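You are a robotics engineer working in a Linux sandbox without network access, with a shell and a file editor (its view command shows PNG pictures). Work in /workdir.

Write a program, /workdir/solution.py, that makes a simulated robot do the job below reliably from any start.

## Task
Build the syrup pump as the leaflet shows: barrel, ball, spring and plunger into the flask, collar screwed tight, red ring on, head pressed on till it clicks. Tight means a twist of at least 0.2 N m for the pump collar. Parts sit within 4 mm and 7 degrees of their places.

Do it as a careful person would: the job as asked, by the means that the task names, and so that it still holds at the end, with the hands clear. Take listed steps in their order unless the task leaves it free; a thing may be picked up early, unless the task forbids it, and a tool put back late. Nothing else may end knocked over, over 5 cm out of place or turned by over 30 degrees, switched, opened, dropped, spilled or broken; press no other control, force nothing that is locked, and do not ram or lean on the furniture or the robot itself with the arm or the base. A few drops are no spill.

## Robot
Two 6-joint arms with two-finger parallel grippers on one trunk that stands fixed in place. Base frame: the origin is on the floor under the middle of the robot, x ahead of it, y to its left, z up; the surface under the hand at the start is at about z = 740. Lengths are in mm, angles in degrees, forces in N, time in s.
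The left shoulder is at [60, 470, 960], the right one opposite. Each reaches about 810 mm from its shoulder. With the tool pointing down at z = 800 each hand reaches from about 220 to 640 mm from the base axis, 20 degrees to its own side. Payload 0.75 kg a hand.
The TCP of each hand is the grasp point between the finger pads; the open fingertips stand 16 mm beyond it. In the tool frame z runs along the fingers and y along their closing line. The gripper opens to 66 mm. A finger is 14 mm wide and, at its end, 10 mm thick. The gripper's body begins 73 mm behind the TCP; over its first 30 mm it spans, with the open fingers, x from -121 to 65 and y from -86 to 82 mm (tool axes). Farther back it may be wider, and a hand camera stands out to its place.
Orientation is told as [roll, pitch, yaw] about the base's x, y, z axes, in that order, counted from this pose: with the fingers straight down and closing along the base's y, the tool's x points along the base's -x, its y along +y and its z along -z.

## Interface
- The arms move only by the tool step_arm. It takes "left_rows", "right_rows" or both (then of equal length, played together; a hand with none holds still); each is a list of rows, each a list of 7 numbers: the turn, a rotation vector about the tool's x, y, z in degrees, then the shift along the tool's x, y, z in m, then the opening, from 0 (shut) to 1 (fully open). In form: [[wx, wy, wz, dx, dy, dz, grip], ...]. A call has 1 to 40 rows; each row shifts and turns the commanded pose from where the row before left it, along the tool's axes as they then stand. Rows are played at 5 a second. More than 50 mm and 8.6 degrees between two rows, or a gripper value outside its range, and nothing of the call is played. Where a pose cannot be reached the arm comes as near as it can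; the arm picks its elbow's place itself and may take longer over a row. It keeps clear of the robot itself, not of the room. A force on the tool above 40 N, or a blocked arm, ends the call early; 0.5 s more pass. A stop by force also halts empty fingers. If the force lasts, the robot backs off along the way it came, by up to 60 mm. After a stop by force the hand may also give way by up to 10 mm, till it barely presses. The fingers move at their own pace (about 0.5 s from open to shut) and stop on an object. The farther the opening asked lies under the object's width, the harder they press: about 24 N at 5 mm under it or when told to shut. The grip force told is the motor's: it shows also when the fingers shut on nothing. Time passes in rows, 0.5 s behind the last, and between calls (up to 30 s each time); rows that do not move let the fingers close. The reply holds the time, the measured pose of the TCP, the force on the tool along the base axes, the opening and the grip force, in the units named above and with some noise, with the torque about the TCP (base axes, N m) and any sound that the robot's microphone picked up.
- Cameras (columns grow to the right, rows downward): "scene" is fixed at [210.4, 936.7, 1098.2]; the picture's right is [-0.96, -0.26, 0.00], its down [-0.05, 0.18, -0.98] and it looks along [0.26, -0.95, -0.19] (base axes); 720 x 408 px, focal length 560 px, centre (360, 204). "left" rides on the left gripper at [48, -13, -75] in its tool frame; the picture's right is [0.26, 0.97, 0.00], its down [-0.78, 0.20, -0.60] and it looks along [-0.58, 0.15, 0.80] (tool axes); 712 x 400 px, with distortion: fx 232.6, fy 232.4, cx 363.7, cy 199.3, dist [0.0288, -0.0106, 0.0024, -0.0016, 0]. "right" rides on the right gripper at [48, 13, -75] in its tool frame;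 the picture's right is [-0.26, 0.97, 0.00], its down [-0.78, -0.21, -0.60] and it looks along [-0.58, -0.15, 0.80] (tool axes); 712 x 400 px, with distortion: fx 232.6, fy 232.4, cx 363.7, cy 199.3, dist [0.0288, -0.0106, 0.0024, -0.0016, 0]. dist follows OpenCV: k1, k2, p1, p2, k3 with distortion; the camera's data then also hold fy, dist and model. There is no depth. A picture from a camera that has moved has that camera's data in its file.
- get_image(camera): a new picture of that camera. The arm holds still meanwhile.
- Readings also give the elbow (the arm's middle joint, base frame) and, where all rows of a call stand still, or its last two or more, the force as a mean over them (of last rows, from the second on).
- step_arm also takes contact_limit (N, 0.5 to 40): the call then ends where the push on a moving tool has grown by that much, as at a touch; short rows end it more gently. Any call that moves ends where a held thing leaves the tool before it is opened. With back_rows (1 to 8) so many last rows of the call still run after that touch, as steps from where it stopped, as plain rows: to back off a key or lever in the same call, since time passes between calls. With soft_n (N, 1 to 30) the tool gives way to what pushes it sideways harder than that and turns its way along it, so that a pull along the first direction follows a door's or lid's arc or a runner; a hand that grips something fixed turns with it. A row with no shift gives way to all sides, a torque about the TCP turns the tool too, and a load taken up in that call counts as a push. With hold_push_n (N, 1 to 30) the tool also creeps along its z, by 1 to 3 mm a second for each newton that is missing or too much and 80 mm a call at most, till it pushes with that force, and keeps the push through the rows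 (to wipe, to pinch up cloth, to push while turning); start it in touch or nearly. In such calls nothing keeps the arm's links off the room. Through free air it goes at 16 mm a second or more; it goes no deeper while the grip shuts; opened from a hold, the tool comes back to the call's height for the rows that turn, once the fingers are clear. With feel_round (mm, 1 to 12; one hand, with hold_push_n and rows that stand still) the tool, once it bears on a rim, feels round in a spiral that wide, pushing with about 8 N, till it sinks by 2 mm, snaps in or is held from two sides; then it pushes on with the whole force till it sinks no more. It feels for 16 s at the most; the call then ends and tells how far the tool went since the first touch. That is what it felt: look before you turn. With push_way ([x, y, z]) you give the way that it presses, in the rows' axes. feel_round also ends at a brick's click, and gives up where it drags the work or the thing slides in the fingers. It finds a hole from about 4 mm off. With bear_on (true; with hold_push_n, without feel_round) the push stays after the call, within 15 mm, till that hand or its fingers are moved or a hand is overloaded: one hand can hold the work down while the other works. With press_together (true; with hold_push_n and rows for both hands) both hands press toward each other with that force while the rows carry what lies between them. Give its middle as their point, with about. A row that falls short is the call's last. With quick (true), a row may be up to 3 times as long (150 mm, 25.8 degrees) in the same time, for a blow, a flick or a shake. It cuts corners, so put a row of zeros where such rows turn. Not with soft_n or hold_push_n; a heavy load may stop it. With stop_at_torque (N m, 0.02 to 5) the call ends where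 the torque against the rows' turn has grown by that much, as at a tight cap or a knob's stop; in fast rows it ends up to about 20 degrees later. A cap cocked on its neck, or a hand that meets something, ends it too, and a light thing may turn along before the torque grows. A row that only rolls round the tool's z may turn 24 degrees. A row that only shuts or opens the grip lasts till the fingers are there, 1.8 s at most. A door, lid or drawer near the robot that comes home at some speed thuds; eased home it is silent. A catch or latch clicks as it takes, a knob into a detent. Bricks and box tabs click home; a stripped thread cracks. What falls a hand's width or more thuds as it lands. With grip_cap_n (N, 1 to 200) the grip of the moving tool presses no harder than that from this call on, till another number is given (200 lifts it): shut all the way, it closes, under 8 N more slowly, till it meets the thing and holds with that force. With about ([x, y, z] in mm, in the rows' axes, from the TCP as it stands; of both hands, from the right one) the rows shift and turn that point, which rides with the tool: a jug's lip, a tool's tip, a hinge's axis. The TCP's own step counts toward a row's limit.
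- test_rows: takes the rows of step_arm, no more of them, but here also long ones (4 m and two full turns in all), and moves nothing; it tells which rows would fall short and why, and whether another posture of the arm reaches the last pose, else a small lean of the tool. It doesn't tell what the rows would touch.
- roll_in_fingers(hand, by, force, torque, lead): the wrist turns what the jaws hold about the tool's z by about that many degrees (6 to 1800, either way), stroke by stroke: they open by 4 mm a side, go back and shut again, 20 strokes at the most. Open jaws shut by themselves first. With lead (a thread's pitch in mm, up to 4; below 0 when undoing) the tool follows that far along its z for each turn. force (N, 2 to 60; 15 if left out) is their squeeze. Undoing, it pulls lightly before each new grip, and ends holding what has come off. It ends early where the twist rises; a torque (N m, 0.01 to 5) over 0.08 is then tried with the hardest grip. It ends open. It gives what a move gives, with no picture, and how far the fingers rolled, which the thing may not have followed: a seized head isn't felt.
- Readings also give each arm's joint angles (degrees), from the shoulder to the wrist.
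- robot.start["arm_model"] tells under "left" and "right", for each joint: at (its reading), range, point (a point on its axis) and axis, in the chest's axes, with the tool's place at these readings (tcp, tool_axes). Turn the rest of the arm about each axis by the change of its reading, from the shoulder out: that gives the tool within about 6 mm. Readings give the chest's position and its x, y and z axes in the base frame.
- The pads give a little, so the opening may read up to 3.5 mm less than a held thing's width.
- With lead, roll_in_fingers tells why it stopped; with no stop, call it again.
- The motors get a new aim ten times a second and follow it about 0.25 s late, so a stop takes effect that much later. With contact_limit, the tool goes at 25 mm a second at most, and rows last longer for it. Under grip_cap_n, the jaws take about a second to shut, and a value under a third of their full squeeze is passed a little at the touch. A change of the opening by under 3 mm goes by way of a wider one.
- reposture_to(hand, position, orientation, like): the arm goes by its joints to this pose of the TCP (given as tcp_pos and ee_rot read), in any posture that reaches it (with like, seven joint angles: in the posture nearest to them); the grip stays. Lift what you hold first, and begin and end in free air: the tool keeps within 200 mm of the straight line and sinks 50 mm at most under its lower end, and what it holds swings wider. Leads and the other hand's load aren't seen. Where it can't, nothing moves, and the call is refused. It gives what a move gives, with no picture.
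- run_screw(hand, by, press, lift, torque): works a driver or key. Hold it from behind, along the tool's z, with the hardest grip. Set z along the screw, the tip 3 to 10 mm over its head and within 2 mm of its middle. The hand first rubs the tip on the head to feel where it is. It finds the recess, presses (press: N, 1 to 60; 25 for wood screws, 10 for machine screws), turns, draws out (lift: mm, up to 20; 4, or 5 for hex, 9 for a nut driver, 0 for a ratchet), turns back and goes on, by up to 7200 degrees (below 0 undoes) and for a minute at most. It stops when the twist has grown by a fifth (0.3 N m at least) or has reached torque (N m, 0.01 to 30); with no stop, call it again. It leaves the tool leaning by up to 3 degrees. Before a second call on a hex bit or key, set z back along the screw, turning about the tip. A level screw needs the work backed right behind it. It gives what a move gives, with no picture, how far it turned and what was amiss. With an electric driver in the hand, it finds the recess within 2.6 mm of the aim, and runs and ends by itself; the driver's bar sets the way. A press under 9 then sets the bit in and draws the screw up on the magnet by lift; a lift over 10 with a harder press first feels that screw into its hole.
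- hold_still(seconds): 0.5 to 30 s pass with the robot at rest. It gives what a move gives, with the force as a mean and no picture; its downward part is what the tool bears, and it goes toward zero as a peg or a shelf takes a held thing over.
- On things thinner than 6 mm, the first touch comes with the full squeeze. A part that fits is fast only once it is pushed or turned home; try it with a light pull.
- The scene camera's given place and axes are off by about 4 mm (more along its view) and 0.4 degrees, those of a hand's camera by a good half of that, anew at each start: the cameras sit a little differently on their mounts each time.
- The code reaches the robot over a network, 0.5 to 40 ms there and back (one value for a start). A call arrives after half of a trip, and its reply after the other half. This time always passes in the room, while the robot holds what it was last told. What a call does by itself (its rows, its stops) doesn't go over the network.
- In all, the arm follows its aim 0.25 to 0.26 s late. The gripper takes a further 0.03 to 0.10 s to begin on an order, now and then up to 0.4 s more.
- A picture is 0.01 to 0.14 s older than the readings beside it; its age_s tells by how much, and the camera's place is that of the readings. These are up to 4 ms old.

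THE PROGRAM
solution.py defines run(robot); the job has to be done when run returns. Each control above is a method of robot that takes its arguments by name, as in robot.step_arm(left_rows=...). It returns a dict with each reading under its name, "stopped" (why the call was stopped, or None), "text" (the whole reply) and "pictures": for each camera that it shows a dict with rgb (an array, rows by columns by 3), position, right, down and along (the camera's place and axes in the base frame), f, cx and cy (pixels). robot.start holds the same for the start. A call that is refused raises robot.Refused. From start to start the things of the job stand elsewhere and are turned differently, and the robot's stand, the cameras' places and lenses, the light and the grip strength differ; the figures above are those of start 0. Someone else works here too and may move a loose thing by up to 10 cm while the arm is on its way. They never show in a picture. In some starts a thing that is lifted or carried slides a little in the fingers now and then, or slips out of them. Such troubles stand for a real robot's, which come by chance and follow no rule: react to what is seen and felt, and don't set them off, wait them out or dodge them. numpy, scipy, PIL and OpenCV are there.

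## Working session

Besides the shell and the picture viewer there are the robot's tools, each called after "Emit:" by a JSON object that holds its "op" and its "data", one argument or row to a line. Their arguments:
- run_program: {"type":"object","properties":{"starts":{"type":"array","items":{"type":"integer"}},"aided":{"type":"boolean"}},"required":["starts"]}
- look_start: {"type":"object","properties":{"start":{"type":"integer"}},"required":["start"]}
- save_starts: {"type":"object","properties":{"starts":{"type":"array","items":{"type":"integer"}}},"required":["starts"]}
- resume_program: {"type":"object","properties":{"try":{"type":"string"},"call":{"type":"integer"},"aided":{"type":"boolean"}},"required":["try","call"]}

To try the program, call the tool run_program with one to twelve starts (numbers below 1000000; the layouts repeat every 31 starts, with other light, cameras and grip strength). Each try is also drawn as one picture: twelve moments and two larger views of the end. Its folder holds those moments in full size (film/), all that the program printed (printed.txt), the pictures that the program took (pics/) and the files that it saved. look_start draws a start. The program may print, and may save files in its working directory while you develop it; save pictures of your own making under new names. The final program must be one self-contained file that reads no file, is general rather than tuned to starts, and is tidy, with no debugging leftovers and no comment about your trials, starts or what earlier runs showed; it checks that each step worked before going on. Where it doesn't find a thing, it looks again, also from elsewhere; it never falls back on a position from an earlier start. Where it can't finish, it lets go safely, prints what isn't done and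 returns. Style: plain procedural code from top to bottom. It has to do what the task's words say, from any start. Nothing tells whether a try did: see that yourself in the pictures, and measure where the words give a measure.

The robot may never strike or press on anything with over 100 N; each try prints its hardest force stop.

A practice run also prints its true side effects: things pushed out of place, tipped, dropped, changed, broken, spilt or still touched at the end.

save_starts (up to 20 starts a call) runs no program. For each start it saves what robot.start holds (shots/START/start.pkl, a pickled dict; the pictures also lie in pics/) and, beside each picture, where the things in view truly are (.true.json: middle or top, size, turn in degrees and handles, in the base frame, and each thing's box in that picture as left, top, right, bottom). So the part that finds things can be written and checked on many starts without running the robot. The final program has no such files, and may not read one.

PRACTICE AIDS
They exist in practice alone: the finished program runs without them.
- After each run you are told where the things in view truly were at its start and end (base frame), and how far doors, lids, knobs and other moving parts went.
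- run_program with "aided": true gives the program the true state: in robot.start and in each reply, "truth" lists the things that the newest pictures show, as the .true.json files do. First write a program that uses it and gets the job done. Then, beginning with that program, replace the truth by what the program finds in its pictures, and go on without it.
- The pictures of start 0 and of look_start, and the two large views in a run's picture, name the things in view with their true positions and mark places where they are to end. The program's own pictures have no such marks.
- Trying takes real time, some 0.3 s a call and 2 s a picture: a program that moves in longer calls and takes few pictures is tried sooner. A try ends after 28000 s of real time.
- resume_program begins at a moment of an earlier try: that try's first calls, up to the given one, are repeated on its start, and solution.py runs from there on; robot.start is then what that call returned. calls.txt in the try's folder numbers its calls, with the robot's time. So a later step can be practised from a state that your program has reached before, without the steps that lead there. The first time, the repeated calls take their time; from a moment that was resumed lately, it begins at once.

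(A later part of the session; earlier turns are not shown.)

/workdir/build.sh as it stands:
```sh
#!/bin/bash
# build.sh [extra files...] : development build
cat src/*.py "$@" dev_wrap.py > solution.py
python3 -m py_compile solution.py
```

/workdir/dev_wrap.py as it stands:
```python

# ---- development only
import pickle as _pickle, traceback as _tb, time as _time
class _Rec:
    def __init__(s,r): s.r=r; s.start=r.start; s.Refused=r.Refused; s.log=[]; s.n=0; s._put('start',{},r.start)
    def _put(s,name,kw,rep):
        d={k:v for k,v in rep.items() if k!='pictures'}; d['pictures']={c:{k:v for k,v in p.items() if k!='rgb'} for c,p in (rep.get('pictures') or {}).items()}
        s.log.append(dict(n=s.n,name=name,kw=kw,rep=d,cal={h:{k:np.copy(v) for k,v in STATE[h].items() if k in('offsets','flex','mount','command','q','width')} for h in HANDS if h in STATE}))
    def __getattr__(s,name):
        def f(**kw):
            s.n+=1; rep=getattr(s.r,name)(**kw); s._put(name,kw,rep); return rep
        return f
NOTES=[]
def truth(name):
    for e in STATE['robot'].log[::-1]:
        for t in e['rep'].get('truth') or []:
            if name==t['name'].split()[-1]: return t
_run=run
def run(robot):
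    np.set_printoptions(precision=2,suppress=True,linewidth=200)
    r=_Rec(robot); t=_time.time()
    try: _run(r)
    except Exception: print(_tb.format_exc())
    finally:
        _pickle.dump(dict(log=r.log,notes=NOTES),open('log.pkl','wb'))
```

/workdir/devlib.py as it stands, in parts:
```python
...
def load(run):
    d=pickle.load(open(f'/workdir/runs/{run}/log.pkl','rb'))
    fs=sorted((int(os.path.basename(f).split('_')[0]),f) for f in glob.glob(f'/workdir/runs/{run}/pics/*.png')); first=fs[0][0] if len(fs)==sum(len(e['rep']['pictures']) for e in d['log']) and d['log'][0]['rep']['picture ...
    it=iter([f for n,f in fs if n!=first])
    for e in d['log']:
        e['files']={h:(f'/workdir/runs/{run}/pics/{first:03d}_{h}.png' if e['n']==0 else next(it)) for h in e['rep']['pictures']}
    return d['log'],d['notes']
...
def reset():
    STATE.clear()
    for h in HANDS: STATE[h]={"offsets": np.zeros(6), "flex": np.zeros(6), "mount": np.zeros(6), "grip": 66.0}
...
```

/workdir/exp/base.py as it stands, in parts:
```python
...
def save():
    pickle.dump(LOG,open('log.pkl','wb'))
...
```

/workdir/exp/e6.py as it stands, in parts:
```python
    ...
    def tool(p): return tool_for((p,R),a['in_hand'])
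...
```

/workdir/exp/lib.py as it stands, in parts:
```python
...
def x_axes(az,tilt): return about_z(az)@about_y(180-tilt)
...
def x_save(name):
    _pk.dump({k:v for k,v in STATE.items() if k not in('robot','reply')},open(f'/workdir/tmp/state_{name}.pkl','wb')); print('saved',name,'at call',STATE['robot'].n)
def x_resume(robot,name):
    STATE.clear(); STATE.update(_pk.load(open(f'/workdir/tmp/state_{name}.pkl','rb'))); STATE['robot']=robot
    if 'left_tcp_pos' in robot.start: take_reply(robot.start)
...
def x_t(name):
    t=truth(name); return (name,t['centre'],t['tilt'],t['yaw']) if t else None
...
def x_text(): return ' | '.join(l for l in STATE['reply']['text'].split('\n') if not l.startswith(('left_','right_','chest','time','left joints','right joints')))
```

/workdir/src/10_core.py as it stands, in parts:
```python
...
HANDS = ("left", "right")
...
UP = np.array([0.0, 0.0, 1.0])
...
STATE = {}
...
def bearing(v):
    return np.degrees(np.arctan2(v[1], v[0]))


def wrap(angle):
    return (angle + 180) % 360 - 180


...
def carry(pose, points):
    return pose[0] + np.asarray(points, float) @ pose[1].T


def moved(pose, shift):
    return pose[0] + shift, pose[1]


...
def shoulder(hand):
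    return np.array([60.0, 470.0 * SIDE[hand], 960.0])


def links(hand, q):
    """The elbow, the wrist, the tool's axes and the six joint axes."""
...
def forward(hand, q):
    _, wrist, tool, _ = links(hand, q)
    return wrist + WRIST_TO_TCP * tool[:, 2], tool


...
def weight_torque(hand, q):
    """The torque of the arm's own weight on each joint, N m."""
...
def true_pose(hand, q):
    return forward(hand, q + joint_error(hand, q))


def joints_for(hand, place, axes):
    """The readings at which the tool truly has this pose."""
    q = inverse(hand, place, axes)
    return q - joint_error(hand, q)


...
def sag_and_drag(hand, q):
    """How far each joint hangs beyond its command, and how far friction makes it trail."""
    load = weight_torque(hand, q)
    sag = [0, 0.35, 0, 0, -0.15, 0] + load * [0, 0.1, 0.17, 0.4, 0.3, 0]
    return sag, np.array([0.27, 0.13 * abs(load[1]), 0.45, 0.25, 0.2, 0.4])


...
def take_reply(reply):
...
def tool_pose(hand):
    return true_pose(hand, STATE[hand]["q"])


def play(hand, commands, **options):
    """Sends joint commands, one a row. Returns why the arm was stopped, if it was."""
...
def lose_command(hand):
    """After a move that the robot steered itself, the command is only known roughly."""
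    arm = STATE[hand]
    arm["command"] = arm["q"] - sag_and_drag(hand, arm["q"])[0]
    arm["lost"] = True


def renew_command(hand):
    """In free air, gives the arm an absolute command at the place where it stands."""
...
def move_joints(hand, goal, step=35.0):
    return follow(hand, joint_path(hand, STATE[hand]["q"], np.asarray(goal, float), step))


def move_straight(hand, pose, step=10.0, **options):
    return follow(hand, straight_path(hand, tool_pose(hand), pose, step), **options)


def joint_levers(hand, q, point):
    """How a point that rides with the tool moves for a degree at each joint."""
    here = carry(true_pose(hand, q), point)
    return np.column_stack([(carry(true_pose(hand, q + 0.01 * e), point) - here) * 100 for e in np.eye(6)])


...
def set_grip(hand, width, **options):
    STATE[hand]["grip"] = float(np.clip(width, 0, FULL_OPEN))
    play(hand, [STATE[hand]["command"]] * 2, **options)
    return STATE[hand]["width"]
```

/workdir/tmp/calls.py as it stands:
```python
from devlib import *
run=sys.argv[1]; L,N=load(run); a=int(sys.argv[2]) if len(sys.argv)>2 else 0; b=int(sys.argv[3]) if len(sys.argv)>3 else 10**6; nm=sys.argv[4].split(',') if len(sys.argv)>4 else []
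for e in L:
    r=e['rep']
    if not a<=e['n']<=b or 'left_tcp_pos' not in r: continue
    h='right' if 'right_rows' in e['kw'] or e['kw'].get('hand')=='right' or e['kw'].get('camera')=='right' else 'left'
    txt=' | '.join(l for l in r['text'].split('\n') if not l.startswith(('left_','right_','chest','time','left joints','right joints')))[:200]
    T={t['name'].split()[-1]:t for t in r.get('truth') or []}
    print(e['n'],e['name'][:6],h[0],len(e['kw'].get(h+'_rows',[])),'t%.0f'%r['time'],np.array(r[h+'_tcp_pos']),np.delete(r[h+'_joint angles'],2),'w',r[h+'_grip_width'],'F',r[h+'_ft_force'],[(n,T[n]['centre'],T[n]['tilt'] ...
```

```bash
cd /workdir && cat > tmp/fric.py <<'E'
from devlib import *
rows=[]
for run in ['009_start13','011_start13','012_start13','014_start13','016_start13','007_start0','007_start1','007_start2','007_start3','008_start26','008_start28']:
    L,_=load(run); reset(); prev={}
    for e in L:
        r=e['rep']
        if 'left_tcp_pos' not in r: continue
        take_reply(r)
        if e['name']!='step_arm' or not e['cal'] or 'out of' in r['text']: 
            for h in HANDS: prev[h]=STATE[h]['q'].copy()
            continue
        h='right' if 'right_rows' in e['kw'] else 'left'; q=STATE[h]['q']; c=e['cal'][h]['command']
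        el,wr,R,ax=links(h,q); tcp=forward(h,q)[0]; pts=np.array([shoulder(h),shoulder(h),el,wr,wr,wr])
        F=np.array(r[h+'_ft_force']);T=np.array(r[h+'_torque'])
        tau=(np.cross(ax,(tcp-pts)/1000)@F)+ax@T
        rows.append(np.r_[int(run[:3]),len(e['kw'][h+'_rows']),q,c-q,q-prev[h],tau,weight_torque(h,q),h=='left',int(run.split('start')[1])])
        for h in HANDS: prev[h]=STATE[h]['q'].copy()
A=np.array(rows); np.save('tmp/fric.npy',A); print(A.shape)
for st in (13,26,28):
  B=A[(A[:,-1]==st)&(A[:,-2]==1)&(A[:,0]!=7)]; print('start',st,len(B))
  for j in range(6):
    lag,dq,tau,W=B[:,8+j],B[:,14+j],B[:,20+j],B[:,26+j]; ok=abs(lag)<3
    X=np.c_[tau,W,np.ones(len(B))][ok]; k=np.linalg.lstsq(X,lag[ok],rcond=None)[0]; res=lag[ok]-X@k
    print(j,'lag=',np.round(k,3),'res %.3f'%res.std(),'tau moving+ %.2f±%.2f  moving- %.2f±%.2f'%(tau[dq>.4].mean(),tau[dq>.4].std(),tau[dq<-.4].mean(),tau[dq<-.4].std()),'W range',np.round([W.min(),W.max()],2))
E
./py tmp/fric.py
```

```text
(540, 34)
start 13 185
0 lag= [-0.32  0.    0.13] res 0.210 tau moving+ -0.34±0.41  moving- -0.06±0.61 W range [-0. -0.]
1 lag= [-0.33 -0.12 -0.17] res 0.536 tau moving+ -0.49±1.01  moving- 0.71±0.69 W range [3.64 9.97]
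2 lag= [-0.15 -0.3   0.47] res 0.261 tau moving+ -0.77±0.59  moving- 1.22±0.69 W range [1.84 4.22]
3 lag= [-0.67 -0.29  0.06] res 0.254 tau moving+ 0.05±0.25  moving- -0.11±0.19 W range [-0.66  0.54]
4 lag= [-0.15 -0.08  0.14] res 0.264 tau moving+ 0.01±0.75  moving- 0.18±0.84 W range [-0.67  0.55]
5 lag= [-3.4   0.47  0.09] res 0.283 tau moving+ -0.04±0.03  moving- 0.07±0.07 W range [-0.05  0.02]
start 26 39
0 lag= [-0.72  0.   -0.05] res 0.241 tau moving+ -0.52±0.68  moving- 0.61±1.36 W range [-0. -0.]
1 lag= [-0.26 -0.04 -0.51] res 0.531 tau moving+ -0.08±0.90  moving- -1.12±4.55 W range [3.64 9.17]
2 lag= [-0.22 -0.37  0.75] res 0.224 tau moving+ -1.74±2.36  moving- 0.93±2.39 W range [3.3  4.16]
3 lag= [-0.85 -0.81  0.03] res 0.292 tau moving+ 0.10±0.30  moving- -0.43±0.88 W range [-0.52  0.43]
4 lag= [-0.08  0.08  0.04] res 0.240 tau moving+ 0.49±0.79  moving- 0.18±1.27 W range [-0.25  0.54]
5 lag= [-2.57 -1.5  -0.09] res 0.303 tau moving+ -0.34±0.62  moving- 0.08±0.12 W range [-0.05  0.02]
start 28 39
0 lag= [-0.66  0.    0.01] res 0.339 tau moving+ -0.46±0.35  moving- 0.16±0.42 W range [-0. -0.]
1 lag= [-0.25 -0.   -0.6 ] res 0.574 tau moving+ 0.15±0.87  moving- 0.07±0.95 W range [3.67 9.16]
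2 lag= [-0.33  0.16 -1.15] res 0.277 tau moving+ -0.90±1.09  moving- 1.76±0.94 W range [3.04 4.16]
3 lag= [ 0.27 -0.81  0.11] res 0.287 tau moving+ 0.03±0.15  moving- -0.02±0.17 W range [-0.52  0.43]
4 lag= [ 0.08 -0.75  0.07] res 0.232 tau moving+ 0.23±0.83  moving- 0.25±1.14 W range [-0.27  0.54]
5 lag= [-5.05 -8.65 -0.1 ] res 0.338 tau moving+ -0.04±0.03  moving- 0.04±0.04 W range [-0.05  0.02]
```

```bash
cd /workdir && cat > exp/e9.py <<'E'
def run(robot):
    x_resume(robot,'s13e'); h='left'; a=STATE[h]
    top=carry(STATE['things']['barrel'],(0,0,138)); lose_command(h); renew_command(h)
    az0=bearing(top-shoulder(h)); tool=(top+[0,0,80],x_axes(az0,0)); move_straight(h,moved(tool,20*UP),8); move_straight(h,tool,2)
    def pr(t): print(t,'%.1f'%STATE['reply']['time'],a['q']-a['command'],tool_pose(h)[0]-tool[0])
    pr('arrive')
    for k in range(10): play(h,[a['command']]); pr('zero')
    for k in range(6): take_reply(robot.hold_still(seconds=1)); pr('hold')
    for j,s in((4,.1),(3,.12)):
      for d in(1,-1):
        for k in range(8): play(h,[a['command']+d*s*np.eye(6)[j]]); pr('j%d%+d'%(j,d))
E
./build.sh exp/lib.py exp/e9.py
```

```text
(no output)
```

Emit:
{"op": "resume_program", "data": {
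  "try": "015_start13",
  "call": 232,
  "aided": true
}}

```text
start 13: the program ran to its end; ended at 351 s after 51 calls; force stops 0; side effects: none; picture: runs/017_start13/film.png
truly, at the start (base frame, mm): syrup flask middle [351.0, 191.0, 815.0], turned 98.0 degrees; pump barrel middle [508.0, 83.0, 752.0], turned -135.0 degrees; valve ball middle [381.0, -123.0, 754.0], turned -63.0 degrees; pump spring middle [459.0, -25.0, 763.0], turned -12.0 degrees; pump plunger middle [480.0, -80.0, 785.0], turned -90.0 degrees; portion ring middle [436.0, 138.0, 746.0], turned -73.0 degrees; pump collar middle [325.0, -171.0, 758.0], turned 26.0 degrees; pump head middle [551.0, -228.0, 754.0], turned 113.0 degrees; pump parts board middle [375.0, -85.0, 766.0], turned -90.0 degrees; pump leaflet middle [660.0, 180.0, 873.0], turned -90.0 degrees
truly, at the end (base frame, mm): syrup flask middle [351.0, 191.0, 815.0], turned 98.0 degrees; pump plunger middle [351.0, 192.0, 906.0], turned -123.0 degrees; portion ring middle [436.0, 138.0, 746.0], turned -73.0 degrees; pump collar middle [351.0, 191.0, 894.0], turned -21.0 degrees; pump head middle [551.0, -228.0, 754.0], turned 113.0 degrees; pump leaflet middle [660.0, 180.0, 873.0], turned -90.0 degrees; pump parts board middle [374.0, -84.0, 766.0], turned -90.0 degrees
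3   1.06 -2.7 ]
hold 322.1 [ 0.11  0.43  0.41  0.02 -0.04 -0.23] [ 0.3   1.16 -2.9 ]
hold 323.7 [ 0.1   0.42  0.44  0.02 -0.06 -0.24] [ 0.3   1.26 -3.  ]
hold 325.2 [ 0.04  0.41  0.47  0.13 -0.09 -0.33] [ 0.29  1.35 -3.1 ]
hold 326.8 [-0.    0.46  0.46  0.13 -0.03 -0.37] [ 0.38  1.65 -3.39]
j4+1 327.5 [-0.    0.46  0.46  0.13 -0.13 -0.37] [ 0.38  1.65 -3.39]
j4+1 328.2 [ 0.02  0.43  0.52 -0.08 -0.05  0.01] [ 0.07  2.64 -3.48]
j4+1 329.0 [ 0.06  0.49  0.45 -0.18 -0.03  0.07] [ 0.07  2.75 -3.47]
j4+1 329.8 [ 0.06  0.49  0.45 -0.18 -0.13  0.07] [ 0.07  2.75 -3.47]
j4+1 330.5 [ 0.05  0.53  0.6  -0.16  0.17  0.05] [-1.46  4.2  -4.51]
j4+1 331.2 [-0.    0.56  0.56 -0.05  0.08 -0.03] [-1.36  4.1  -4.51]
j4+1 332.0 [-0.    0.56  0.56 -0.05 -0.02 -0.03] [-1.36  4.1  -4.51]
j4+1 332.7 [-0.    0.56  0.56 -0.05 -0.12 -0.03] [-1.36  4.1  -4.51]
j4-1 333.5 [ 0.01  0.57  0.55 -0.05 -0.02 -0.02] [-1.35  4.   -4.51]
j4-1 334.2 [-0.    0.58  0.53 -0.05  0.09 -0.03] [-1.25  4.   -4.51]
j4-1 335.0 [-0.    0.58  0.51 -0.05  0.21 -0.03] [-1.26  4.   -4.41]
j4-1 335.7 [-0.01  0.67  0.37 -0.06  0.06 -0.03] [-0.04  3.03 -4.33]
j4-1 336.5 [-0.01  0.67  0.38 -0.06  0.14 -0.03] [-0.04  3.03 -4.43]
j4-1 337.2 [-0.01  0.67  0.38 -0.06  0.24 -0.03] [-0.04  3.03 -4.43]
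j4-1 338.0 [-0.01  0.67  0.38 -0.06  0.34 -0.03] [-0.04  3.03 -4.43]
j4-1 338.7 [-0.01  0.62  0.44 -0.07  0.04 -0.02] [ 0.78  2.25 -4.37]
j3+1 339.5 [-0.01  0.62  0.45 -0.19  0.02 -0.02] [ 0.78  2.25 -4.47]
j3+1 340.2 [ 0.    0.64  0.43 -0.32  0.03 -0.01] [ 0.78  2.15 -4.47]
j3+1 341.0 [ 0.01  0.63  0.46 -0.23  0.1   0.04] [-0.01  1.83 -4.56]
j3+1 341.7 [ 0.01  0.63  0.46 -0.35  0.1   0.04] [-0.01  1.83 -4.56]
j3+1 342.5 [ 0.02  0.6   0.52 -0.06 -0.14  0.04] [-0.59  0.42 -4.67]
j3+1 343.2 [ 0.03  0.6   0.55 -0.18 -0.16  0.05] [-0.69  0.42 -4.77]
j3+1 344.0 [ 0.03  0.66  0.46 -0.29 -0.04  0.05] [-0.68  0.41 -4.76]
j3+1 344.7 [-0.    0.66  0.46 -0.1   0.05  0.04] [-1.48 -0.01 -4.75]
j3-1 345.5 [-0.    0.64  0.49  0.02  0.04  0.04] [-1.58  0.09 -4.75]
j3-1 346.2 [-0.    0.64  0.49  0.14  0.04 -0.06] [-1.58  0.09 -4.75]
j3-1 346.9 [-0.01  0.65  0.48  0.26  0.05 -0.07] [-1.48  0.09 -4.75]
j3-1 347.7 [-0.01  0.65  0.48  0.38  0.05 -0.07] [-1.48  0.09 -4.75]
j3-1 348.4 [-0.01  0.61  0.52 -0.02 -0.05 -0.04] [-0.21  1.32 -4.76]
j3-1 349.2 [-0.03  0.62  0.54  0.1  -0.07 -0.06] [-0.11  1.42 -4.86]
j3-1 349.9 [-0.03  0.65  0.5   0.22 -0.06 -0.06] [-0.01  1.33 -4.86]
j3-1 350.7 [-0.03  0.65  0.51  0.34 -0.08 -0.06] [-0.01  1.33 -4.96]
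```

```bash
cd /workdir && head -20 runs/017_start13/printed.txt
```

```text
arrive 310.1 [ 0.13  0.19  0.33  0.02 -0.02 -0.21] [ 0.4   0.87 -0.84]
zero 310.8 [ 0.13  0.28  0.3   0.02  0.01 -0.21] [ 0.4   0.87 -1.33]
zero 311.6 [ 0.13  0.28  0.32  0.02 -0.   -0.21] [ 0.4   0.87 -1.43]
zero 312.3 [ 0.13  0.26  0.37  0.02 -0.03 -0.21] [ 0.3   0.97 -1.53]
zero 313.0 [ 0.12  0.25  0.4   0.02 -0.06 -0.22] [ 0.3   1.07 -1.63]
zero 313.8 [ 0.12  0.26  0.41  0.02 -0.07 -0.22] [ 0.3   1.07 -1.73]
zero 314.5 [ 0.11  0.31  0.35  0.02  0.03 -0.23] [ 0.3   1.16 -1.82]
zero 315.3 [ 0.12  0.31  0.41  0.02 -0.03 -0.22] [ 0.2   1.16 -2.12]
zero 316.0 [ 0.11  0.31  0.44  0.02 -0.05 -0.23] [ 0.19  1.26 -2.22]
zero 316.8 [ 0.11  0.31  0.45  0.02 -0.07 -0.23] [ 0.2   1.26 -2.32]
zero 317.5 [ 0.1   0.3   0.49  0.02 -0.09 -0.24] [ 0.19  1.36 -2.42]
hold 319.1 [ 0.09  0.3   0.53  0.02 -0.13 -0.25] [ 0.19  1.46 -2.62]
hold 320.6 [ 0.12  0.43  0.37  0.02 -0.   -0.22] [ 0.3   1.06 -2.7 ]
hold 322.1 [ 0.11  0.43  0.41  0.02 -0.04 -0.23] [ 0.3   1.16 -2.9 ]
hold 323.7 [ 0.1   0.42  0.44  0.02 -0.06 -0.24] [ 0.3   1.26 -3.  ]
hold 325.2 [ 0.04  0.41  0.47  0.13 -0.09 -0.33] [ 0.29  1.35 -3.1 ]
hold 326.8 [-0.    0.46  0.46  0.13 -0.03 -0.37] [ 0.38  1.65 -3.39]
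j4+1 327.5 [-0.    0.46  0.46  0.13 -0.13 -0.37] [ 0.38  1.65 -3.39]
j4+1 328.2 [ 0.02  0.43  0.52 -0.08 -0.05  0.01] [ 0.07  2.64 -3.48]
j4+1 329.0 [ 0.06  0.49  0.45 -0.18 -0.03  0.07] [ 0.07  2.75 -3.47]
```

```bash
cd /workdir && cat > exp/e9.py <<'E'
def run(robot):
    x_resume(robot,'s13e'); h='left'; a=STATE[h]
    top=carry(STATE['things']['barrel'],(0,0,138)); lose_command(h); renew_command(h)
    az0=bearing(top-shoulder(h)); tool=(top+[0,0,80],x_axes(az0,0)); move_straight(h,moved(tool,20*UP),8); move_straight(h,tool,2)
    def pr(t): print(t,a['q']-a['command'],tool_pose(h)[0]-tool[0])
    pr('arrive'); e=np.eye(6)
    for j,s in((4,.1),(3,.1),(0,.08)):
      for d in(1,-1):
        for k in range(6): c=a['command']+d*s*e[j]; play(h,[c+1.4*e[5],c]); pr('j%d%+d'%(j,d))
E
./build.sh exp/lib.py exp/e9.py
```

```text
(no output)
```

Emit:
{"op": "resume_program", "data": {
  "try": "015_start13",
  "call": 232,
  "aided": true
}}

```text
start 13: the program ran to its end; ended at 344 s after 39 calls; force stops 0; side effects: none; picture: runs/018_start13/film.png
truly, at the start (base frame, mm): syrup flask middle [351.0, 191.0, 815.0], turned 98.0 degrees; pump barrel middle [508.0, 83.0, 752.0], turned -135.0 degrees; valve ball middle [381.0, -123.0, 754.0], turned -63.0 degrees; pump spring middle [459.0, -25.0, 763.0], turned -12.0 degrees; pump plunger middle [480.0, -80.0, 785.0], turned -90.0 degrees; portion ring middle [436.0, 138.0, 746.0], turned -73.0 degrees; pump collar middle [325.0, -171.0, 758.0], turned 26.0 degrees; pump head middle [551.0, -228.0, 754.0], turned 113.0 degrees; pump parts board middle [375.0, -85.0, 766.0], turned -90.0 degrees; pump leaflet middle [660.0, 180.0, 873.0], turned -90.0 degrees
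truly, at the end (base frame, mm): syrup flask middle [351.0, 191.0, 815.0], turned 98.0 degrees; pump plunger middle [351.0, 192.0, 906.0], turned -123.0 degrees; portion ring middle [436.0, 138.0, 746.0], turned -73.0 degrees; pump collar middle [351.0, 191.0, 894.0], turned -21.0 degrees; pump head middle [551.0, -228.0, 754.0], turned 113.0 degrees; pump leaflet middle [660.0, 180.0, 873.0], turned -90.0 degrees; pump parts board middle [374.0, -84.0, 766.0], turned -90.0 degrees
arrive [ 0.14  0.25  0.33  0.01 -0.08 -0.2 ] [ 0.51  0.68 -1.24]
j4+1 [ 0.07  0.44  0.31  0.13  0.14 -0.  ] [-0.11  1.44 -2.49]
j4+1 [ 0.09  0.46  0.38 -0.18  0.06  0.3 ] [ 0.18  2.35 -2.98]
j4+1 [ 0.13  0.47  0.47  0.02 -0.34  0.49] [ 0.    1.25 -3.49]
j4+1 [ 0.08  0.56  0.4   0.03 -0.07  0.14] [-0.52  2.13 -3.76]
j4+1 [0.1  0.53 0.5  0.05 0.17 0.35] [-1.83  3.1  -4.02]
j4+1 [ 0.09  0.58  0.45 -0.06 -0.13  0.37] [-0.83  2.82 -4.14]
j4-1 [ 0.07  0.57  0.47 -0.07 -0.14  0.35] [-0.53  2.73 -4.15]
j4-1 [ 0.04  0.55  0.53 -0.07 -0.18  0.32] [-0.23  2.73 -4.35]
j4-1 [ 0.02  0.57  0.53  0.03 -0.1   0.18] [-0.33  2.53 -4.45]
j4-1 [ 0.05  0.57  0.53 -0.07  0.01  0.33] [-0.23  2.63 -4.45]
j4-1 [ 0.04  0.58  0.51 -0.07  0.11  0.22] [-0.13  2.64 -4.45]
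j4-1 [ 0.05  0.56  0.54 -0.08 -0.2   0.24] [ 0.79  1.76 -4.49]
j3+1 [ 0.09  0.59  0.48 -0.07  0.03  0.34] [-0.    1.64 -4.37]
j3+1 [0.05 0.56 0.52 0.04 0.11 0.26] [-0.71  1.62 -4.36]
j3+1 [ 0.03  0.57  0.5  -0.17  0.12  0.56] [-0.31  1.93 -4.36]
j3+1 [ 0.06  0.58  0.55  0.04 -0.05  0.21] [-0.89  0.82 -4.66]
j3+1 [ 0.09  0.58  0.55 -0.17 -0.04  0.67] [-0.79  0.92 -4.66]
j3+1 [ 0.05  0.61  0.46 -0.05  0.2   0.37] [-1.39  0.9  -4.45]
j3-1 [ 0.08  0.58  0.51 -0.06  0.09  0.22] [-1.19  0.91 -4.46]
j3-1 [0.08 0.58 0.51 0.04 0.09 0.53] [-1.19  0.91 -4.46]
j3-1 [0.07 0.59 0.49 0.14 0.1  0.01] [-1.09  0.91 -4.46]
j3-1 [ 0.05  0.59  0.49  0.25  0.1  -0.01] [-1.    1.01 -4.46]
j3-1 [ 0.01  0.65  0.42 -0.07  0.13  0.27] [ 0.28  2.04 -4.46]
j3-1 [ 0.04  0.65  0.43 -0.08  0.12  0.43] [ 0.38  2.15 -4.56]
j0+1 [-0.06  0.65  0.43 -0.07  0.12  0.31] [ 0.48  2.25 -4.56]
j0+1 [-0.09  0.66  0.42 -0.18  0.13  0.79] [ 0.49  2.25 -4.56]
j0+1 [-0.18  0.67  0.41 -0.18  0.13  0.37] [ 0.58  2.26 -4.56]
j0+1 [-0.16  0.67  0.43 -0.18  0.11  0.27] [ 0.1   1.75 -4.66]
j0+1 [-0.16  0.68  0.45 -0.18  0.07  0.66] [-0.28  1.35 -4.86]
j0+1 [-0.17  0.65  0.49 -0.09 -0.24  0.4 ] [-0.15  0.17 -4.88]
j0-1 [-0.1   0.65  0.52 -0.09 -0.26  0.59] [-0.16  0.26 -4.98]
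j0-1 [-0.04  0.63  0.58 -0.09 -0.31  0.77] [-0.16  0.46 -5.18]
j0-1 [ 0.05  0.7   0.47  0.02 -0.07  0.45] [-0.66  0.35 -5.06]
j0-1 [ 0.15  0.68  0.48 -0.08  0.03  0.4 ] [-0.86  0.75 -5.06]
j0-1 [ 0.24  0.72  0.42 -0.07  0.27  0.6 ] [-1.27  1.03 -4.94]
j0-1 [ 0.26  0.68  0.53 -0.08 -0.11  0.54] [-0.37  0.85 -5.26]
```

```bash
cd /workdir && cat > exp/e9.py <<'E'
def run(robot):
    x_resume(robot,'s13e'); h='left'; a=STATE[h]
    top=carry(STATE['things']['barrel'],(0,0,138)); lose_command(h); renew_command(h)
    az0=bearing(top-shoulder(h)); tool=(top+[0,0,100],x_axes(az0,0)); move_straight(h,moved(tool,20*UP),8); move_straight(h,tool,2)
    pt=(0,0,15); Lv=joint_levers(h,a['q'],pt)[:,:5]; N=np.linalg.svd(Lv)[2][3:]
    k=np.linalg.lstsq(N.T[[3,4]],[1,1],rcond=None)[0]; null=np.r_[k@N,0]; print('null',null)
    rng=np.random.default_rng(0)
    for size in(1,2,3):
      for rows in(1,2):
        out=[]
        for k in range(7):
            q=joints_for(h,*moved(tool,rng.normal(0,1,3))); c=q-sag_and_drag(h,q)[0]
            play(h,[c+size*null]*rows+[c]); out.append(np.r_[a['q']-q,carry(tool_pose(h),pt)-carry(true_pose(h,q),pt)])
        out=np.array(out)[1:]; print(size,rows,'mean',out.mean(0),'\n     std',out.std(0))
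E
./build.sh exp/lib.py exp/e9.py
```

```text
(no output)
```

Emit:
{"op": "resume_program", "data": {
  "try": "015_start13",
  "call": 232,
  "aided": true
}}

```text
start 13: the program ran to its end; ended at 355 s after 45 calls; force stops 0; side effects: none; picture: runs/019_start13/film.png
truly, at the start (base frame, mm): syrup flask middle [351.0, 191.0, 815.0], turned 98.0 degrees; pump barrel middle [508.0, 83.0, 752.0], turned -135.0 degrees; valve ball middle [381.0, -123.0, 754.0], turned -63.0 degrees; pump spring middle [459.0, -25.0, 763.0], turned -12.0 degrees; pump plunger middle [480.0, -80.0, 785.0], turned -90.0 degrees; portion ring middle [436.0, 138.0, 746.0], turned -73.0 degrees; pump collar middle [325.0, -171.0, 758.0], turned 26.0 degrees; pump head middle [551.0, -228.0, 754.0], turned 113.0 degrees; pump parts board middle [375.0, -85.0, 766.0], turned -90.0 degrees; pump leaflet middle [660.0, 180.0, 873.0], turned -90.0 degrees
truly, at the end (base frame, mm): syrup flask middle [351.0, 191.0, 815.0], turned 98.0 degrees; pump plunger middle [351.0, 192.0, 906.0], turned -123.0 degrees; portion ring middle [436.0, 138.0, 746.0], turned -73.0 degrees; pump collar middle [351.0, 191.0, 894.0], turned -21.0 degrees; pump head middle [551.0, -228.0, 754.0], turned 113.0 degrees; pump leaflet middle [660.0, 180.0, 873.0], turned -90.0 degrees; pump parts board middle [374.0, -84.0, 766.0], turned -90.0 degrees
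null [-0.53  0.56 -0.76  1.    1.    0.  ]
1 1 mean [-0.2   0.21 -0.5   0.17  0.36 -0.09  1.28 -0.17  1.09] 
     std [0.13 0.13 0.19 0.08 0.14 0.1  1.4  0.87 0.93]
1 2 mean [-0.36  0.19 -0.61  0.16  0.31 -0.16  2.61  0.22  1.83] 
     std [0.13 0.13 0.05 0.13 0.1  0.1  0.88 0.45 0.71]
2 1 mean [-0.43  0.41 -0.72  0.19  0.49 -0.2   2.82  0.52  0.87] 
     std [0.06 0.2  0.07 0.1  0.11 0.18 0.46 0.3  1.29]
2 2 mean [-0.47  0.58 -0.75  0.12  0.34 -0.21  3.67  0.41 -0.2 ] 
     std [0.01 0.15 0.1  0.06 0.13 0.11 0.15 0.25 1.08]
3 1 mean [-0.52  0.54 -0.75  0.22  0.4  -0.27  3.54  0.57  0.13] 
     std [0.06 0.15 0.13 0.1  0.15 0.11 0.24 0.18 0.91]
3 2 mean [-0.43  0.65 -0.75  0.21  0.46 -0.09  3.01  0.27 -0.66] 
     std [0.08 0.11 0.1  0.07 0.15 0.12 0.35 0.23 0.3 ]
```

```bash
cd /workdir && cat > exp/e10.py <<'E'
SOFT=np.array([.6,.25,.25,1,1,2])
def x_row(h,t=''):
    r=STATE['reply']; a=STATE[h]
    print(t,'lag',a['q']-a['command'],'T',r[h+'_torque'][2],'F',r[h+'_ft_force'],'p',tool_pose(h)[0],*x_t('collar')[1:],*x_t('flask')[1:],x_text())
def run(robot):
    x_resume(robot,'s13e'); h='left'; a=STATE[h]
    top=carry(STATE['things']['barrel'],(0,0,138)); C=STATE['things']['collar']=(top+[-.7,.35,-9.2],np.eye(3)); lose_command(h); renew_command(h)
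    az0=bearing(top-shoulder(h)); z=23
    def bear(q,F):
        sag,drag=sag_and_drag(h,q); tau=-F*joint_levers(h,q,(0,0,10))[2]*.0573
        return q-sag+SOFT*tau+drag*np.sign(tau)*[0,1,1,0,0,0]*min(F/4,1)
    def roll(to,**o):
        c=a['command']; n=int(abs(to-c[5])/8)+1
        return play(h,[np.r_[c[:5],c[5]+(to-c[5])*(k+1)/n] for k in range(n)],**o)
    for stroke in range(3):
        tool=(C[0]+[0,0,z-2.4*stroke],x_axes(az0+150,0)); q=joints_for(h,*tool)
        move_joints(h,joints_for(h,*moved(tool,8*UP))); move_straight(h,tool,2); x_row(h,'open'); set_grip(h,0); x_row(h,'shut'); q=a['q'].copy()
        for F in((5,10,15) if stroke!=1 else (8,)): play(h,[bear(q,F)]*2); x_row(h,'F%d'%F)
        for to in (range(50,-151,-100) if stroke<2 else [100,60,30,*range(10,-120,-10)]):
            roll(to); x_row(h,str(to))
            if abs(wrap(truth('flask')['yaw']-98))>40 or STATE['reply']['left_torque'][2]>.6: break
        play(h,[bear(a['q'],0)]*2); set_grip(h,60); x_row(h,'let go')
    x_save('s13f')
E
./build.sh exp/lib.py exp/e10.py
```

```text
(no output)
```

Emit:
{"op": "resume_program", "data": {
  "try": "015_start13",
  "call": 232,
  "aided": true
}}

```text
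start 13: the program ran to its end; ended at 381 s after 37 calls; force stops 0; side effects: none; picture: runs/020_start13/film.png
truly, at the start (base frame, mm): syrup flask middle [351.0, 191.0, 815.0], turned 98.0 degrees; pump barrel middle [508.0, 83.0, 752.0], turned -135.0 degrees; valve ball middle [381.0, -123.0, 754.0], turned -63.0 degrees; pump spring middle [459.0, -25.0, 763.0], turned -12.0 degrees; pump plunger middle [480.0, -80.0, 785.0], turned -90.0 degrees; portion ring middle [436.0, 138.0, 746.0], turned -73.0 degrees; pump collar middle [325.0, -171.0, 758.0], turned 26.0 degrees; pump head middle [551.0, -228.0, 754.0], turned 113.0 degrees; pump parts board middle [375.0, -85.0, 766.0], turned -90.0 degrees; pump leaflet middle [660.0, 180.0, 873.0], turned -90.0 degrees
truly, at the end (base frame, mm): syrup flask middle [347.0, 193.0, 815.0], turned 89.0 degrees; pump plunger middle [347.0, 194.0, 906.0], turned -132.0 degrees; portion ring middle [436.0, 138.0, 746.0], turned -73.0 degrees; pump collar middle [347.0, 193.0, 886.0], turned -40.0 degrees; pump head middle [551.0, -228.0, 754.0], turned 113.0 degrees; pump leaflet middle [660.0, 180.0, 873.0], turned -90.0 degrees; pump parts board middle [374.0, -84.0, 766.0], turned -90.0 degrees
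0.56] T 0.08 F [2.5, -1.8, 10.8] p [350.87 198.28 901.6 ] [351.0, 191.0, 890.0] 0 -63.0 [351.0, 191.0, 815.0] 0 98.0 
-50 lag [ 0.09 -0.22 -0.41  0.03 -0.53  0.48] T 0.11 F [2.9, -4.3, 9.9] p [350.3  197.77 900.32] [351.0, 191.0, 889.0] 0 -163.0 [351.0, 191.0, 815.0] 0 98.0 
-150 lag [ 0.08 -0.16 -0.27  0.   -0.46  0.38] T 0.12 F [2.0, -2.2, 6.0] p [349.73 198.52 899.37] [351.0, 192.0, 888.0] 0 97.0 [351.0, 191.0, 815.0] 0 98.0 
let go lag [ 0.05  0.92  0.55 -0.07 -0.23 -0.03] T 0.0 F [1.6, -1.1, -0.9] p [349.83 198.23 899.56] [351.0, 191.0, 888.0] 0 96.0 [351.0, 191.0, 815.0] 0 98.0 
open lag [ 0.36  0.16  0.44 -0.01 -0.05  0.11] T 0.01 F [0.5, -0.6, 1.9] p [349.49 199.52 900.43] [351.0, 191.0, 888.0] 0 96.0 [351.0, 191.0, 815.0] 0 98.0 
shut lag [ 0.24  0.15  0.49  0.14 -0.13 -0.09] T 0.04 F [-0.9, 0.7, 3.7] p [349.77 199.81 900.23] [351.0, 191.0, 888.0] 0 96.0 [351.0, 191.0, 815.0] 0 98.0 
F5 lag [ 0.02 -0.37 -0.13 -0.03 -0.34  0.15] T -0.05 F [3.4, -2.6, 12.4] p [349.88 199.72 900.12] [351.0, 191.0, 888.0] 0 96.0 [351.0, 191.0, 815.0] 0 98.0 
F10 lag [ 0.02 -0.85 -0.45 -0.04 -0.35  0.15] T 0.0 F [0.9, -1.9, 14.8] p [349.88 199.72 900.02] [351.0, 191.0, 888.0] 0 96.0 [351.0, 191.0, 815.0] 0 98.0 
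F15 lag [-0.01 -1.37 -0.71  0.02 -0.47  0.09] T 0.06 F [3.0, -1.8, 21.0] p [349.97 199.72 899.91] [351.0, 191.0, 888.0] 0 96.0 [351.0, 191.0, 815.0] 0 98.0 
100 lag [ 0.   -1.32 -0.73 -0.23 -0.65  0.99] T 0.14 F [2.8, -2.2, 18.7] p [350.82 199.81 899.54] [350.0, 191.0, 887.0] 0 46.0 [351.0, 191.0, 815.0] 0 98.0 
60 lag [-0.02 -1.2  -0.77 -0.15 -0.91  0.73] T 0.08 F [4.4, -4.3, 16.5] p [351.47 199.08 898.88] [350.0, 192.0, 887.0] 0 5.0 [350.0, 191.0, 815.0] 0 98.0 
30 lag [ 0.09 -1.11 -0.82 -0.11 -1.03  1.23] T 0.23 F [2.6, -3.1, 17.0] p [351.27 198.01 898.45] [350.0, 192.0, 887.0] 0 -24.0 [350.0, 191.0, 815.0] 0 98.0 
10 lag [ 0.26 -0.69 -0.71  0.14 -0.64  1.28] T 0.41 F [2.6, -2.2, 13.1] p [348.19 198.33 895.04] [349.0, 192.0, 886.0] 0 -34.0 [349.0, 192.0, 815.0] 0 94.0 
0 lag [ 0.28 -0.51 -0.62  0.04 -0.34  1.44] T 0.56 F [1.6, -3.3, 11.9] p [346.98 199.69 893.4 ] [349.0, 192.0, 886.0] 0 -34.0 [349.0, 192.0, 815.0] 0 94.0 
-10 lag [ 0.22 -0.42 -0.48  0.17  0.    1.72] T 0.78 F [-1.2, -1.2, 14.4] p [345.46 201.14 892.16] [347.0, 193.0, 886.0] 0 -39.0 [347.0, 193.0, 815.0] 0 90.0 
let go lag [ 0.06  0.87  0.65 -0.1  -0.22 -0.19] T -0.03 F [1.0, -2.0, 0.2] p [345.36 201.05 892.44] [347.0, 193.0, 886.0] 0 -40.0 [347.0, 193.0, 815.0] 0 89.0 
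saved s13f at call 37
```

```bash
cd /workdir && cat runs/020_start13/printed.txt | sed 's/\.0,/,/g; s/\.0\]/]/g; s/  */ /g'
```

```text
open lag [ 0.33 0.29 0.07 0.09 0.25 -0.08] T 0.1 F [-0.5, -0.7, 1.9] p [350.17 198.75 906.1 ] [351, 191, 894] 0 -21.0 [351, 191, 815] 0 98.0 
shut lag [ 0.34 0.31 0.1 -0.01 0.15 0.07] T -0.02 F [-0.5, -0.1, 4.1] p [350.47 198.86 905.79] [351, 191, 894] 0 -21.0 [351, 191, 815] 0 98.0 
F5 lag [ 0.02 -0.32 -0.22 0.01 -0.16 0.02] T -0.07 F [1.1, 0.9, 9.9] p [350.37 198.76 905.79] [351, 191, 894] 0 -21.0 [351, 191, 815] 0 98.0 
F10 lag [-0.03 -0.79 -0.56 0.11 -0.11 -0.08] T -0.06 F [1.8, -0.2, 12.4] p [350.37 198.85 905.7 ] [351, 191, 894] 0 -21.0 [351, 191, 815] 0 98.0 
F15 lag [ 0. -1.3 -0.86 0.01 -0.18 0. ] T -0.04 F [2.4, -1.4, 20.1] p [350.47 198.86 905.6 ] [351, 191, 894] 0 -21.0 [351, 191, 815] 0 98.0 
50 lag [-0.04 -0.96 -1.14 -0.03 -0.23 0.52] T 0.07 F [-0.4, -1.4, 16.9] p [351.66 198.31 904.38] [351, 191, 893] 0 -122.0 [351, 191, 815] 0 98.0 
-50 lag [ 0.19 -0.83 -1.04 -0.04 -0.39 0.46] T 0.08 F [2.3, -4.5, 15.1] p [350.51 197.2 903.1 ] [351, 191, 892] 0 138.0 [351, 191, 815] 0 98.0 
-150 lag [ 0.16 -0.71 -0.93 -0.05 -0.16 0.73] T 0.09 F [1.7, -1.8, 13.3] p [349.62 198.34 901.87] [351, 191, 891] 0 39.0 [351, 191, 815] 0 98.0 
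let go lag [-0.04 0.93 0.48 0.02 0.37 -0.26] T 0.03 F [-1.4, 1.1, -0.7] p [348.7 199.41 902.4 ] [351, 191, 891] 0 39.0 [351, 191, 815] 0 98.0 
open lag [ 0.07 0.34 0.05 -0.17 0.22 0.03] T -0.04 F [0.1, -0.5, 2.1] p [350.29 198.65 903.42] [351, 191, 891] 0 39.0 [351, 191, 815] 0 98.0 
shut lag [ 0.06 0.34 0.08 -0.17 0.18 0.02] T -0.01 F [1.7, -1.4, 4.5] p [350.29 198.74 903.22] [351, 191, 891] 0 39.0 [351, 191, 815] 0 98.0 
F8 lag [-0.01 -0.6 -0.43 0.01 -0.17 -0.01] T 0.0 F [0.6, -1.6, 13.1] p [350.39 198.75 903.12] [351, 191, 891] 0 39.0 [351, 191, 815] 0 98.0 
50 lag [-0.02 -0.37 -0.47 0.04 -0.4 0.56] T 0.08 F [2.5, -1.8, 10.8] p [350.87 198.28 901.6 ] [351, 191, 890] 0 -63.0 [351, 191, 815] 0 98.0 
-50 lag [ 0.09 -0.22 -0.41 0.03 -0.53 0.48] T 0.11 F [2.9, -4.3, 9.9] p [350.3 197.77 900.32] [351, 191, 889] 0 -163.0 [351, 191, 815] 0 98.0 
-150 lag [ 0.08 -0.16 -0.27 0. -0.46 0.38] T 0.12 F [2, -2.2, 6] p [349.73 198.52 899.37] [351, 192, 888] 0 97.0 [351, 191, 815] 0 98.0 
let go lag [ 0.05 0.92 0.55 -0.07 -0.23 -0.03] T 0.0 F [1.6, -1.1, -0.9] p [349.83 198.23 899.56] [351, 191, 888] 0 96.0 [351, 191, 815] 0 98.0 
open lag [ 0.36 0.16 0.44 -0.01 -0.05 0.11] T 0.01 F [0.5, -0.6, 1.9] p [349.49 199.52 900.43] [351, 191, 888] 0 96.0 [351, 191, 815] 0 98.0 
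shut lag [ 0.24 0.15 0.49 0.14 -0.13 -0.09] T 0.04 F [-0.9, 0.7, 3.7] p [349.77 199.81 900.23] [351, 191, 888] 0 96.0 [351, 191, 815] 0 98.0 
F5 lag [ 0.02 -0.37 -0.13 -0.03 -0.34 0.15] T -0.05 F [3.4, -2.6, 12.4] p [349.88 199.72 900.12] [351, 191, 888] 0 96.0 [351, 191, 815] 0 98.0 
F10 lag [ 0.02 -0.85 -0.45 -0.04 -0.35 0.15] T 0.0 F [0.9, -1.9, 14.8] p [349.88 199.72 900.02] [351, 191, 888] 0 96.0 [351, 191, 815] 0 98.0 
F15 lag [-0.01 -1.37 -0.71 0.02 -0.47 0.09] T 0.06 F [3, -1.8, 21] p [349.97 199.72 899.91] [351, 191, 888] 0 96.0 [351, 191, 815] 0 98.0 
100 lag [ 0. -1.32 -0.73 -0.23 -0.65 0.99] T 0.14 F [2.8, -2.2, 18.7] p [350.82 199.81 899.54] [350, 191, 887] 0 46.0 [351, 191, 815] 0 98.0 
60 lag [-0.02 -1.2 -0.77 -0.15 -0.91 0.73] T 0.08 F [4.4, -4.3, 16.5] p [351.47 199.08 898.88] [350, 192, 887] 0 5.0 [350, 191, 815] 0 98.0 
30 lag [ 0.09 -1.11 -0.82 -0.11 -1.03 1.23] T 0.23 F [2.6, -3.1, 17] p [351.27 198.01 898.45] [350, 192, 887] 0 -24.0 [350, 191, 815] 0 98.0 
10 lag [ 0.26 -0.69 -0.71 0.14 -0.64 1.28] T 0.41 F [2.6, -2.2, 13.1] p [348.19 198.33 895.04] [349, 192, 886] 0 -34.0 [349, 192, 815] 0 94.0 
0 lag [ 0.28 -0.51 -0.62 0.04 -0.34 1.44] T 0.56 F [1.6, -3.3, 11.9] p [346.98 199.69 893.4 ] [349, 192, 886] 0 -34.0 [349, 192, 815] 0 94.0 
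-10 lag [ 0.22 -0.42 -0.48 0.17 0. 1.72] T 0.78 F [-1.2, -1.2, 14.4] p [345.46 201.14 892.16] [347, 193, 886] 0 -39.0 [347, 193, 815] 0 90.0 
let go lag [ 0.06 0.87 0.65 -0.1 -0.22 -0.19] T -0.03 F [1, -2, 0.2] p [345.36 201.05 892.44] [347, 193, 886] 0 -40.0 [347, 193, 815] 0 89.0 
saved s13f at call 37
```

```bash
cd /workdir && cat > tmp/t2.py <<'E'
from devlib import *
for run in sorted(os.listdir('runs')):
    try: L,_=load(run)
    except Exception as e: continue
    f=[(e['rep'][h+'_gripper_force']) for e in L for h in HANDS if h+'_grip_width' in e['rep'] and e['rep'][h+'_grip_width']<1]
    if f: print(run,np.median(f))
E
./py tmp/t2.py; ./py tmp/calls.py 020_start13 22 28 | cut -c1-120
cat > exp/e11.py <<'E'
SOFT=np.array([.6,.25,.25,1,1,2])
def x_row(h,t=''):
    r=STATE['reply']; a=STATE[h]
    print(t,'lag %.2f'%(a['q']-a['command'])[5],'T',r[h+'_torque'][2],'F',r[h+'_ft_force'],'z %.1f'%tool_pose(h)[0][2],x_t('collar')[3],*x_t('flask')[1:],x_text())
def run(robot):
    x_resume(robot,'s13e'); h='left'; a=STATE[h]; lose_command(h); renew_command(h)
    def bear(q,F):
        sag,drag=sag_and_drag(h,q); tau=-F*joint_levers(h,q,(0,0,10))[2]*.0573
        return q-sag+SOFT*tau+drag*np.sign(tau)*[0,1,1,0,0,0]*min(F/4,1)
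    def roll(to,**o):
        c=a['command']; n=int(abs(to-c[5])/8)+1
        return play(h,[np.r_[c[:5],c[5]+(to-c[5])*(k+1)/n] for k in range(n)],**o)
    set_grip(h,0,grip_cap_n=200); q=a['q'].copy(); play(h,[bear(q,4)]*2); roll(50)
    for to in range(40,-60,-10):
        play(h,[np.r_[bear(np.r_[q[:5],a['q'][5]],4+ (q[5]>0))[:5],a['command'][5]]]); roll(to); x_row(h,str(to))
E
./build.sh exp/lib.py exp/e11.py
```

```text
007_start0 18.25
007_start1 22.700000000000003
007_start2 25.9
007_start3 24.6
008_start26 25.0
008_start28 22.6
009_start13 25.6
013_start13 24.6
015_start13 8.1
22 step_a l 2 t354 [348.9 188.  898. ] [  44.5   14.9  102.2   -0.5   62.3 -149.7] w 59.7 F [1.6, -1.1, -0.9]  
23 step_a l 40 t362 [349.2 186.7 911.4] [ 44.5  13.4 101.6  -0.2  63.4 119.9] w 59.7 F [0.3, -1.8, -3.0]  
24 step_a l 6 t364 [348.3 187.8 912. ] [ 44.4  13.4 101.5  -0.1  63.9 151.6] w 59.7 F [-0.1, 0.4, -3.5]  
25 step_a l 6 t366 [348.6 189.3 898.9] [ 44.4  14.5 102.7  -0.5  62.  151.7] w 59.7 F [0.5, -0.6, 1.9]  
26 step_a l 2 t367 [348.9 189.6 898.7] [ 44.3  14.5 102.7  -0.4  61.9 151.6] w 41.6 F [-0.9, 0.7, 3.7]  
27 step_a l 2 t368 [349.  189.5 898.6] [ 44.3  14.4 102.8  -0.3  61.7 151.6] w 41.6 F [3.4, -2.6, 12.4]  
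28 step_a l 2 t369 [349.  189.5 898.5] [ 44.3  14.4 102.8  -0.3  61.7 151.6] w 41.6 F [0.9, -1.9, 14.8]  
```

```bash
cd /workdir && sed -i 's/grip_cap_n=200/grip_cap_n=22/' exp/e11.py && ./build.sh exp/lib.py exp/e11.py
```

```text
(no output)
```

Emit:
{"op": "resume_program", "data": {
  "try": "020_start13",
  "call": 257,
  "aided": true
}}

```text
start 13: the program ran to its end; ended at 389 s after 24 calls; force stops 0; side effects: pump collar is still touched; picture: runs/021_start13/film.png
truly, at the start (base frame, mm): syrup flask middle [351.0, 191.0, 815.0], turned 98.0 degrees; pump barrel middle [508.0, 83.0, 752.0], turned -135.0 degrees; valve ball middle [381.0, -123.0, 754.0], turned -63.0 degrees; pump spring middle [459.0, -25.0, 763.0], turned -12.0 degrees; pump plunger middle [480.0, -80.0, 785.0], turned -90.0 degrees; portion ring middle [436.0, 138.0, 746.0], turned -73.0 degrees; pump collar middle [325.0, -171.0, 758.0], turned 26.0 degrees; pump head middle [551.0, -228.0, 754.0], turned 113.0 degrees; pump parts board middle [375.0, -85.0, 766.0], turned -90.0 degrees; pump leaflet middle [660.0, 180.0, 873.0], turned -90.0 degrees
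truly, at the end (base frame, mm): syrup flask middle [346.0, 203.0, 815.0], turned 64.0 degrees; pump plunger middle [346.0, 203.0, 906.0], turned -158.0 degrees; portion ring middle [436.0, 138.0, 746.0], turned -73.0 degrees; pump collar middle [346.0, 203.0, 886.0], turned -64.0 degrees; pump head middle [551.0, -228.0, 754.0], turned 113.0 degrees; pump leaflet middle [660.0, 180.0, 873.0], turned -90.0 degrees; pump parts board middle [374.0, -84.0, 766.0], turned -90.0 degrees
40 lag 0.51 T 0.05 F [3.1, -2.5, 6.2] z 898.6 -15.0 [349.0, 192.0, 815.0] 0 97.0 
30 lag 0.63 T 0.2 F [0.8, -4.4, 5.4] z 898.3 -26.0 [348.0, 191.0, 815.0] 0 94.0 
20 lag 1.06 T 0.52 F [1.0, -3.1, 10.2] z 898.0 -35.0 [345.0, 191.0, 815.0] 0 91.0 
10 lag 0.98 T 0.45 F [1.3, -4.2, 6.8] z 897.0 -40.0 [344.0, 193.0, 815.0] 0 87.0 
0 lag 1.06 T 0.34 F [0.1, -2.9, 9.5] z 895.9 -44.0 [344.0, 194.0, 815.0] 0 83.0 
-10 lag 0.88 T 0.38 F [-2.0, -0.9, 7.0] z 895.1 -45.0 [344.0, 195.0, 815.0] 0 83.0 
-20 lag 1.38 T 0.57 F [-1.9, -0.8, 7.4] z 894.7 -50.0 [343.0, 196.0, 815.0] 0 78.0 
-30 lag 0.74 T 0.34 F [-1.3, -2.0, 4.2] z 894.2 -54.0 [344.0, 198.0, 815.0] 0 74.0 
-40 lag 0.78 T 0.18 F [-2.0, -1.4, 3.3] z 893.8 -58.0 [344.0, 200.0, 815.0] 0 70.0 
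-50 lag 1.14 T 0.31 F [-0.7, -0.5, 5.6] z 893.4 -64.0 [346.0, 203.0, 815.0] 0 64.0
```

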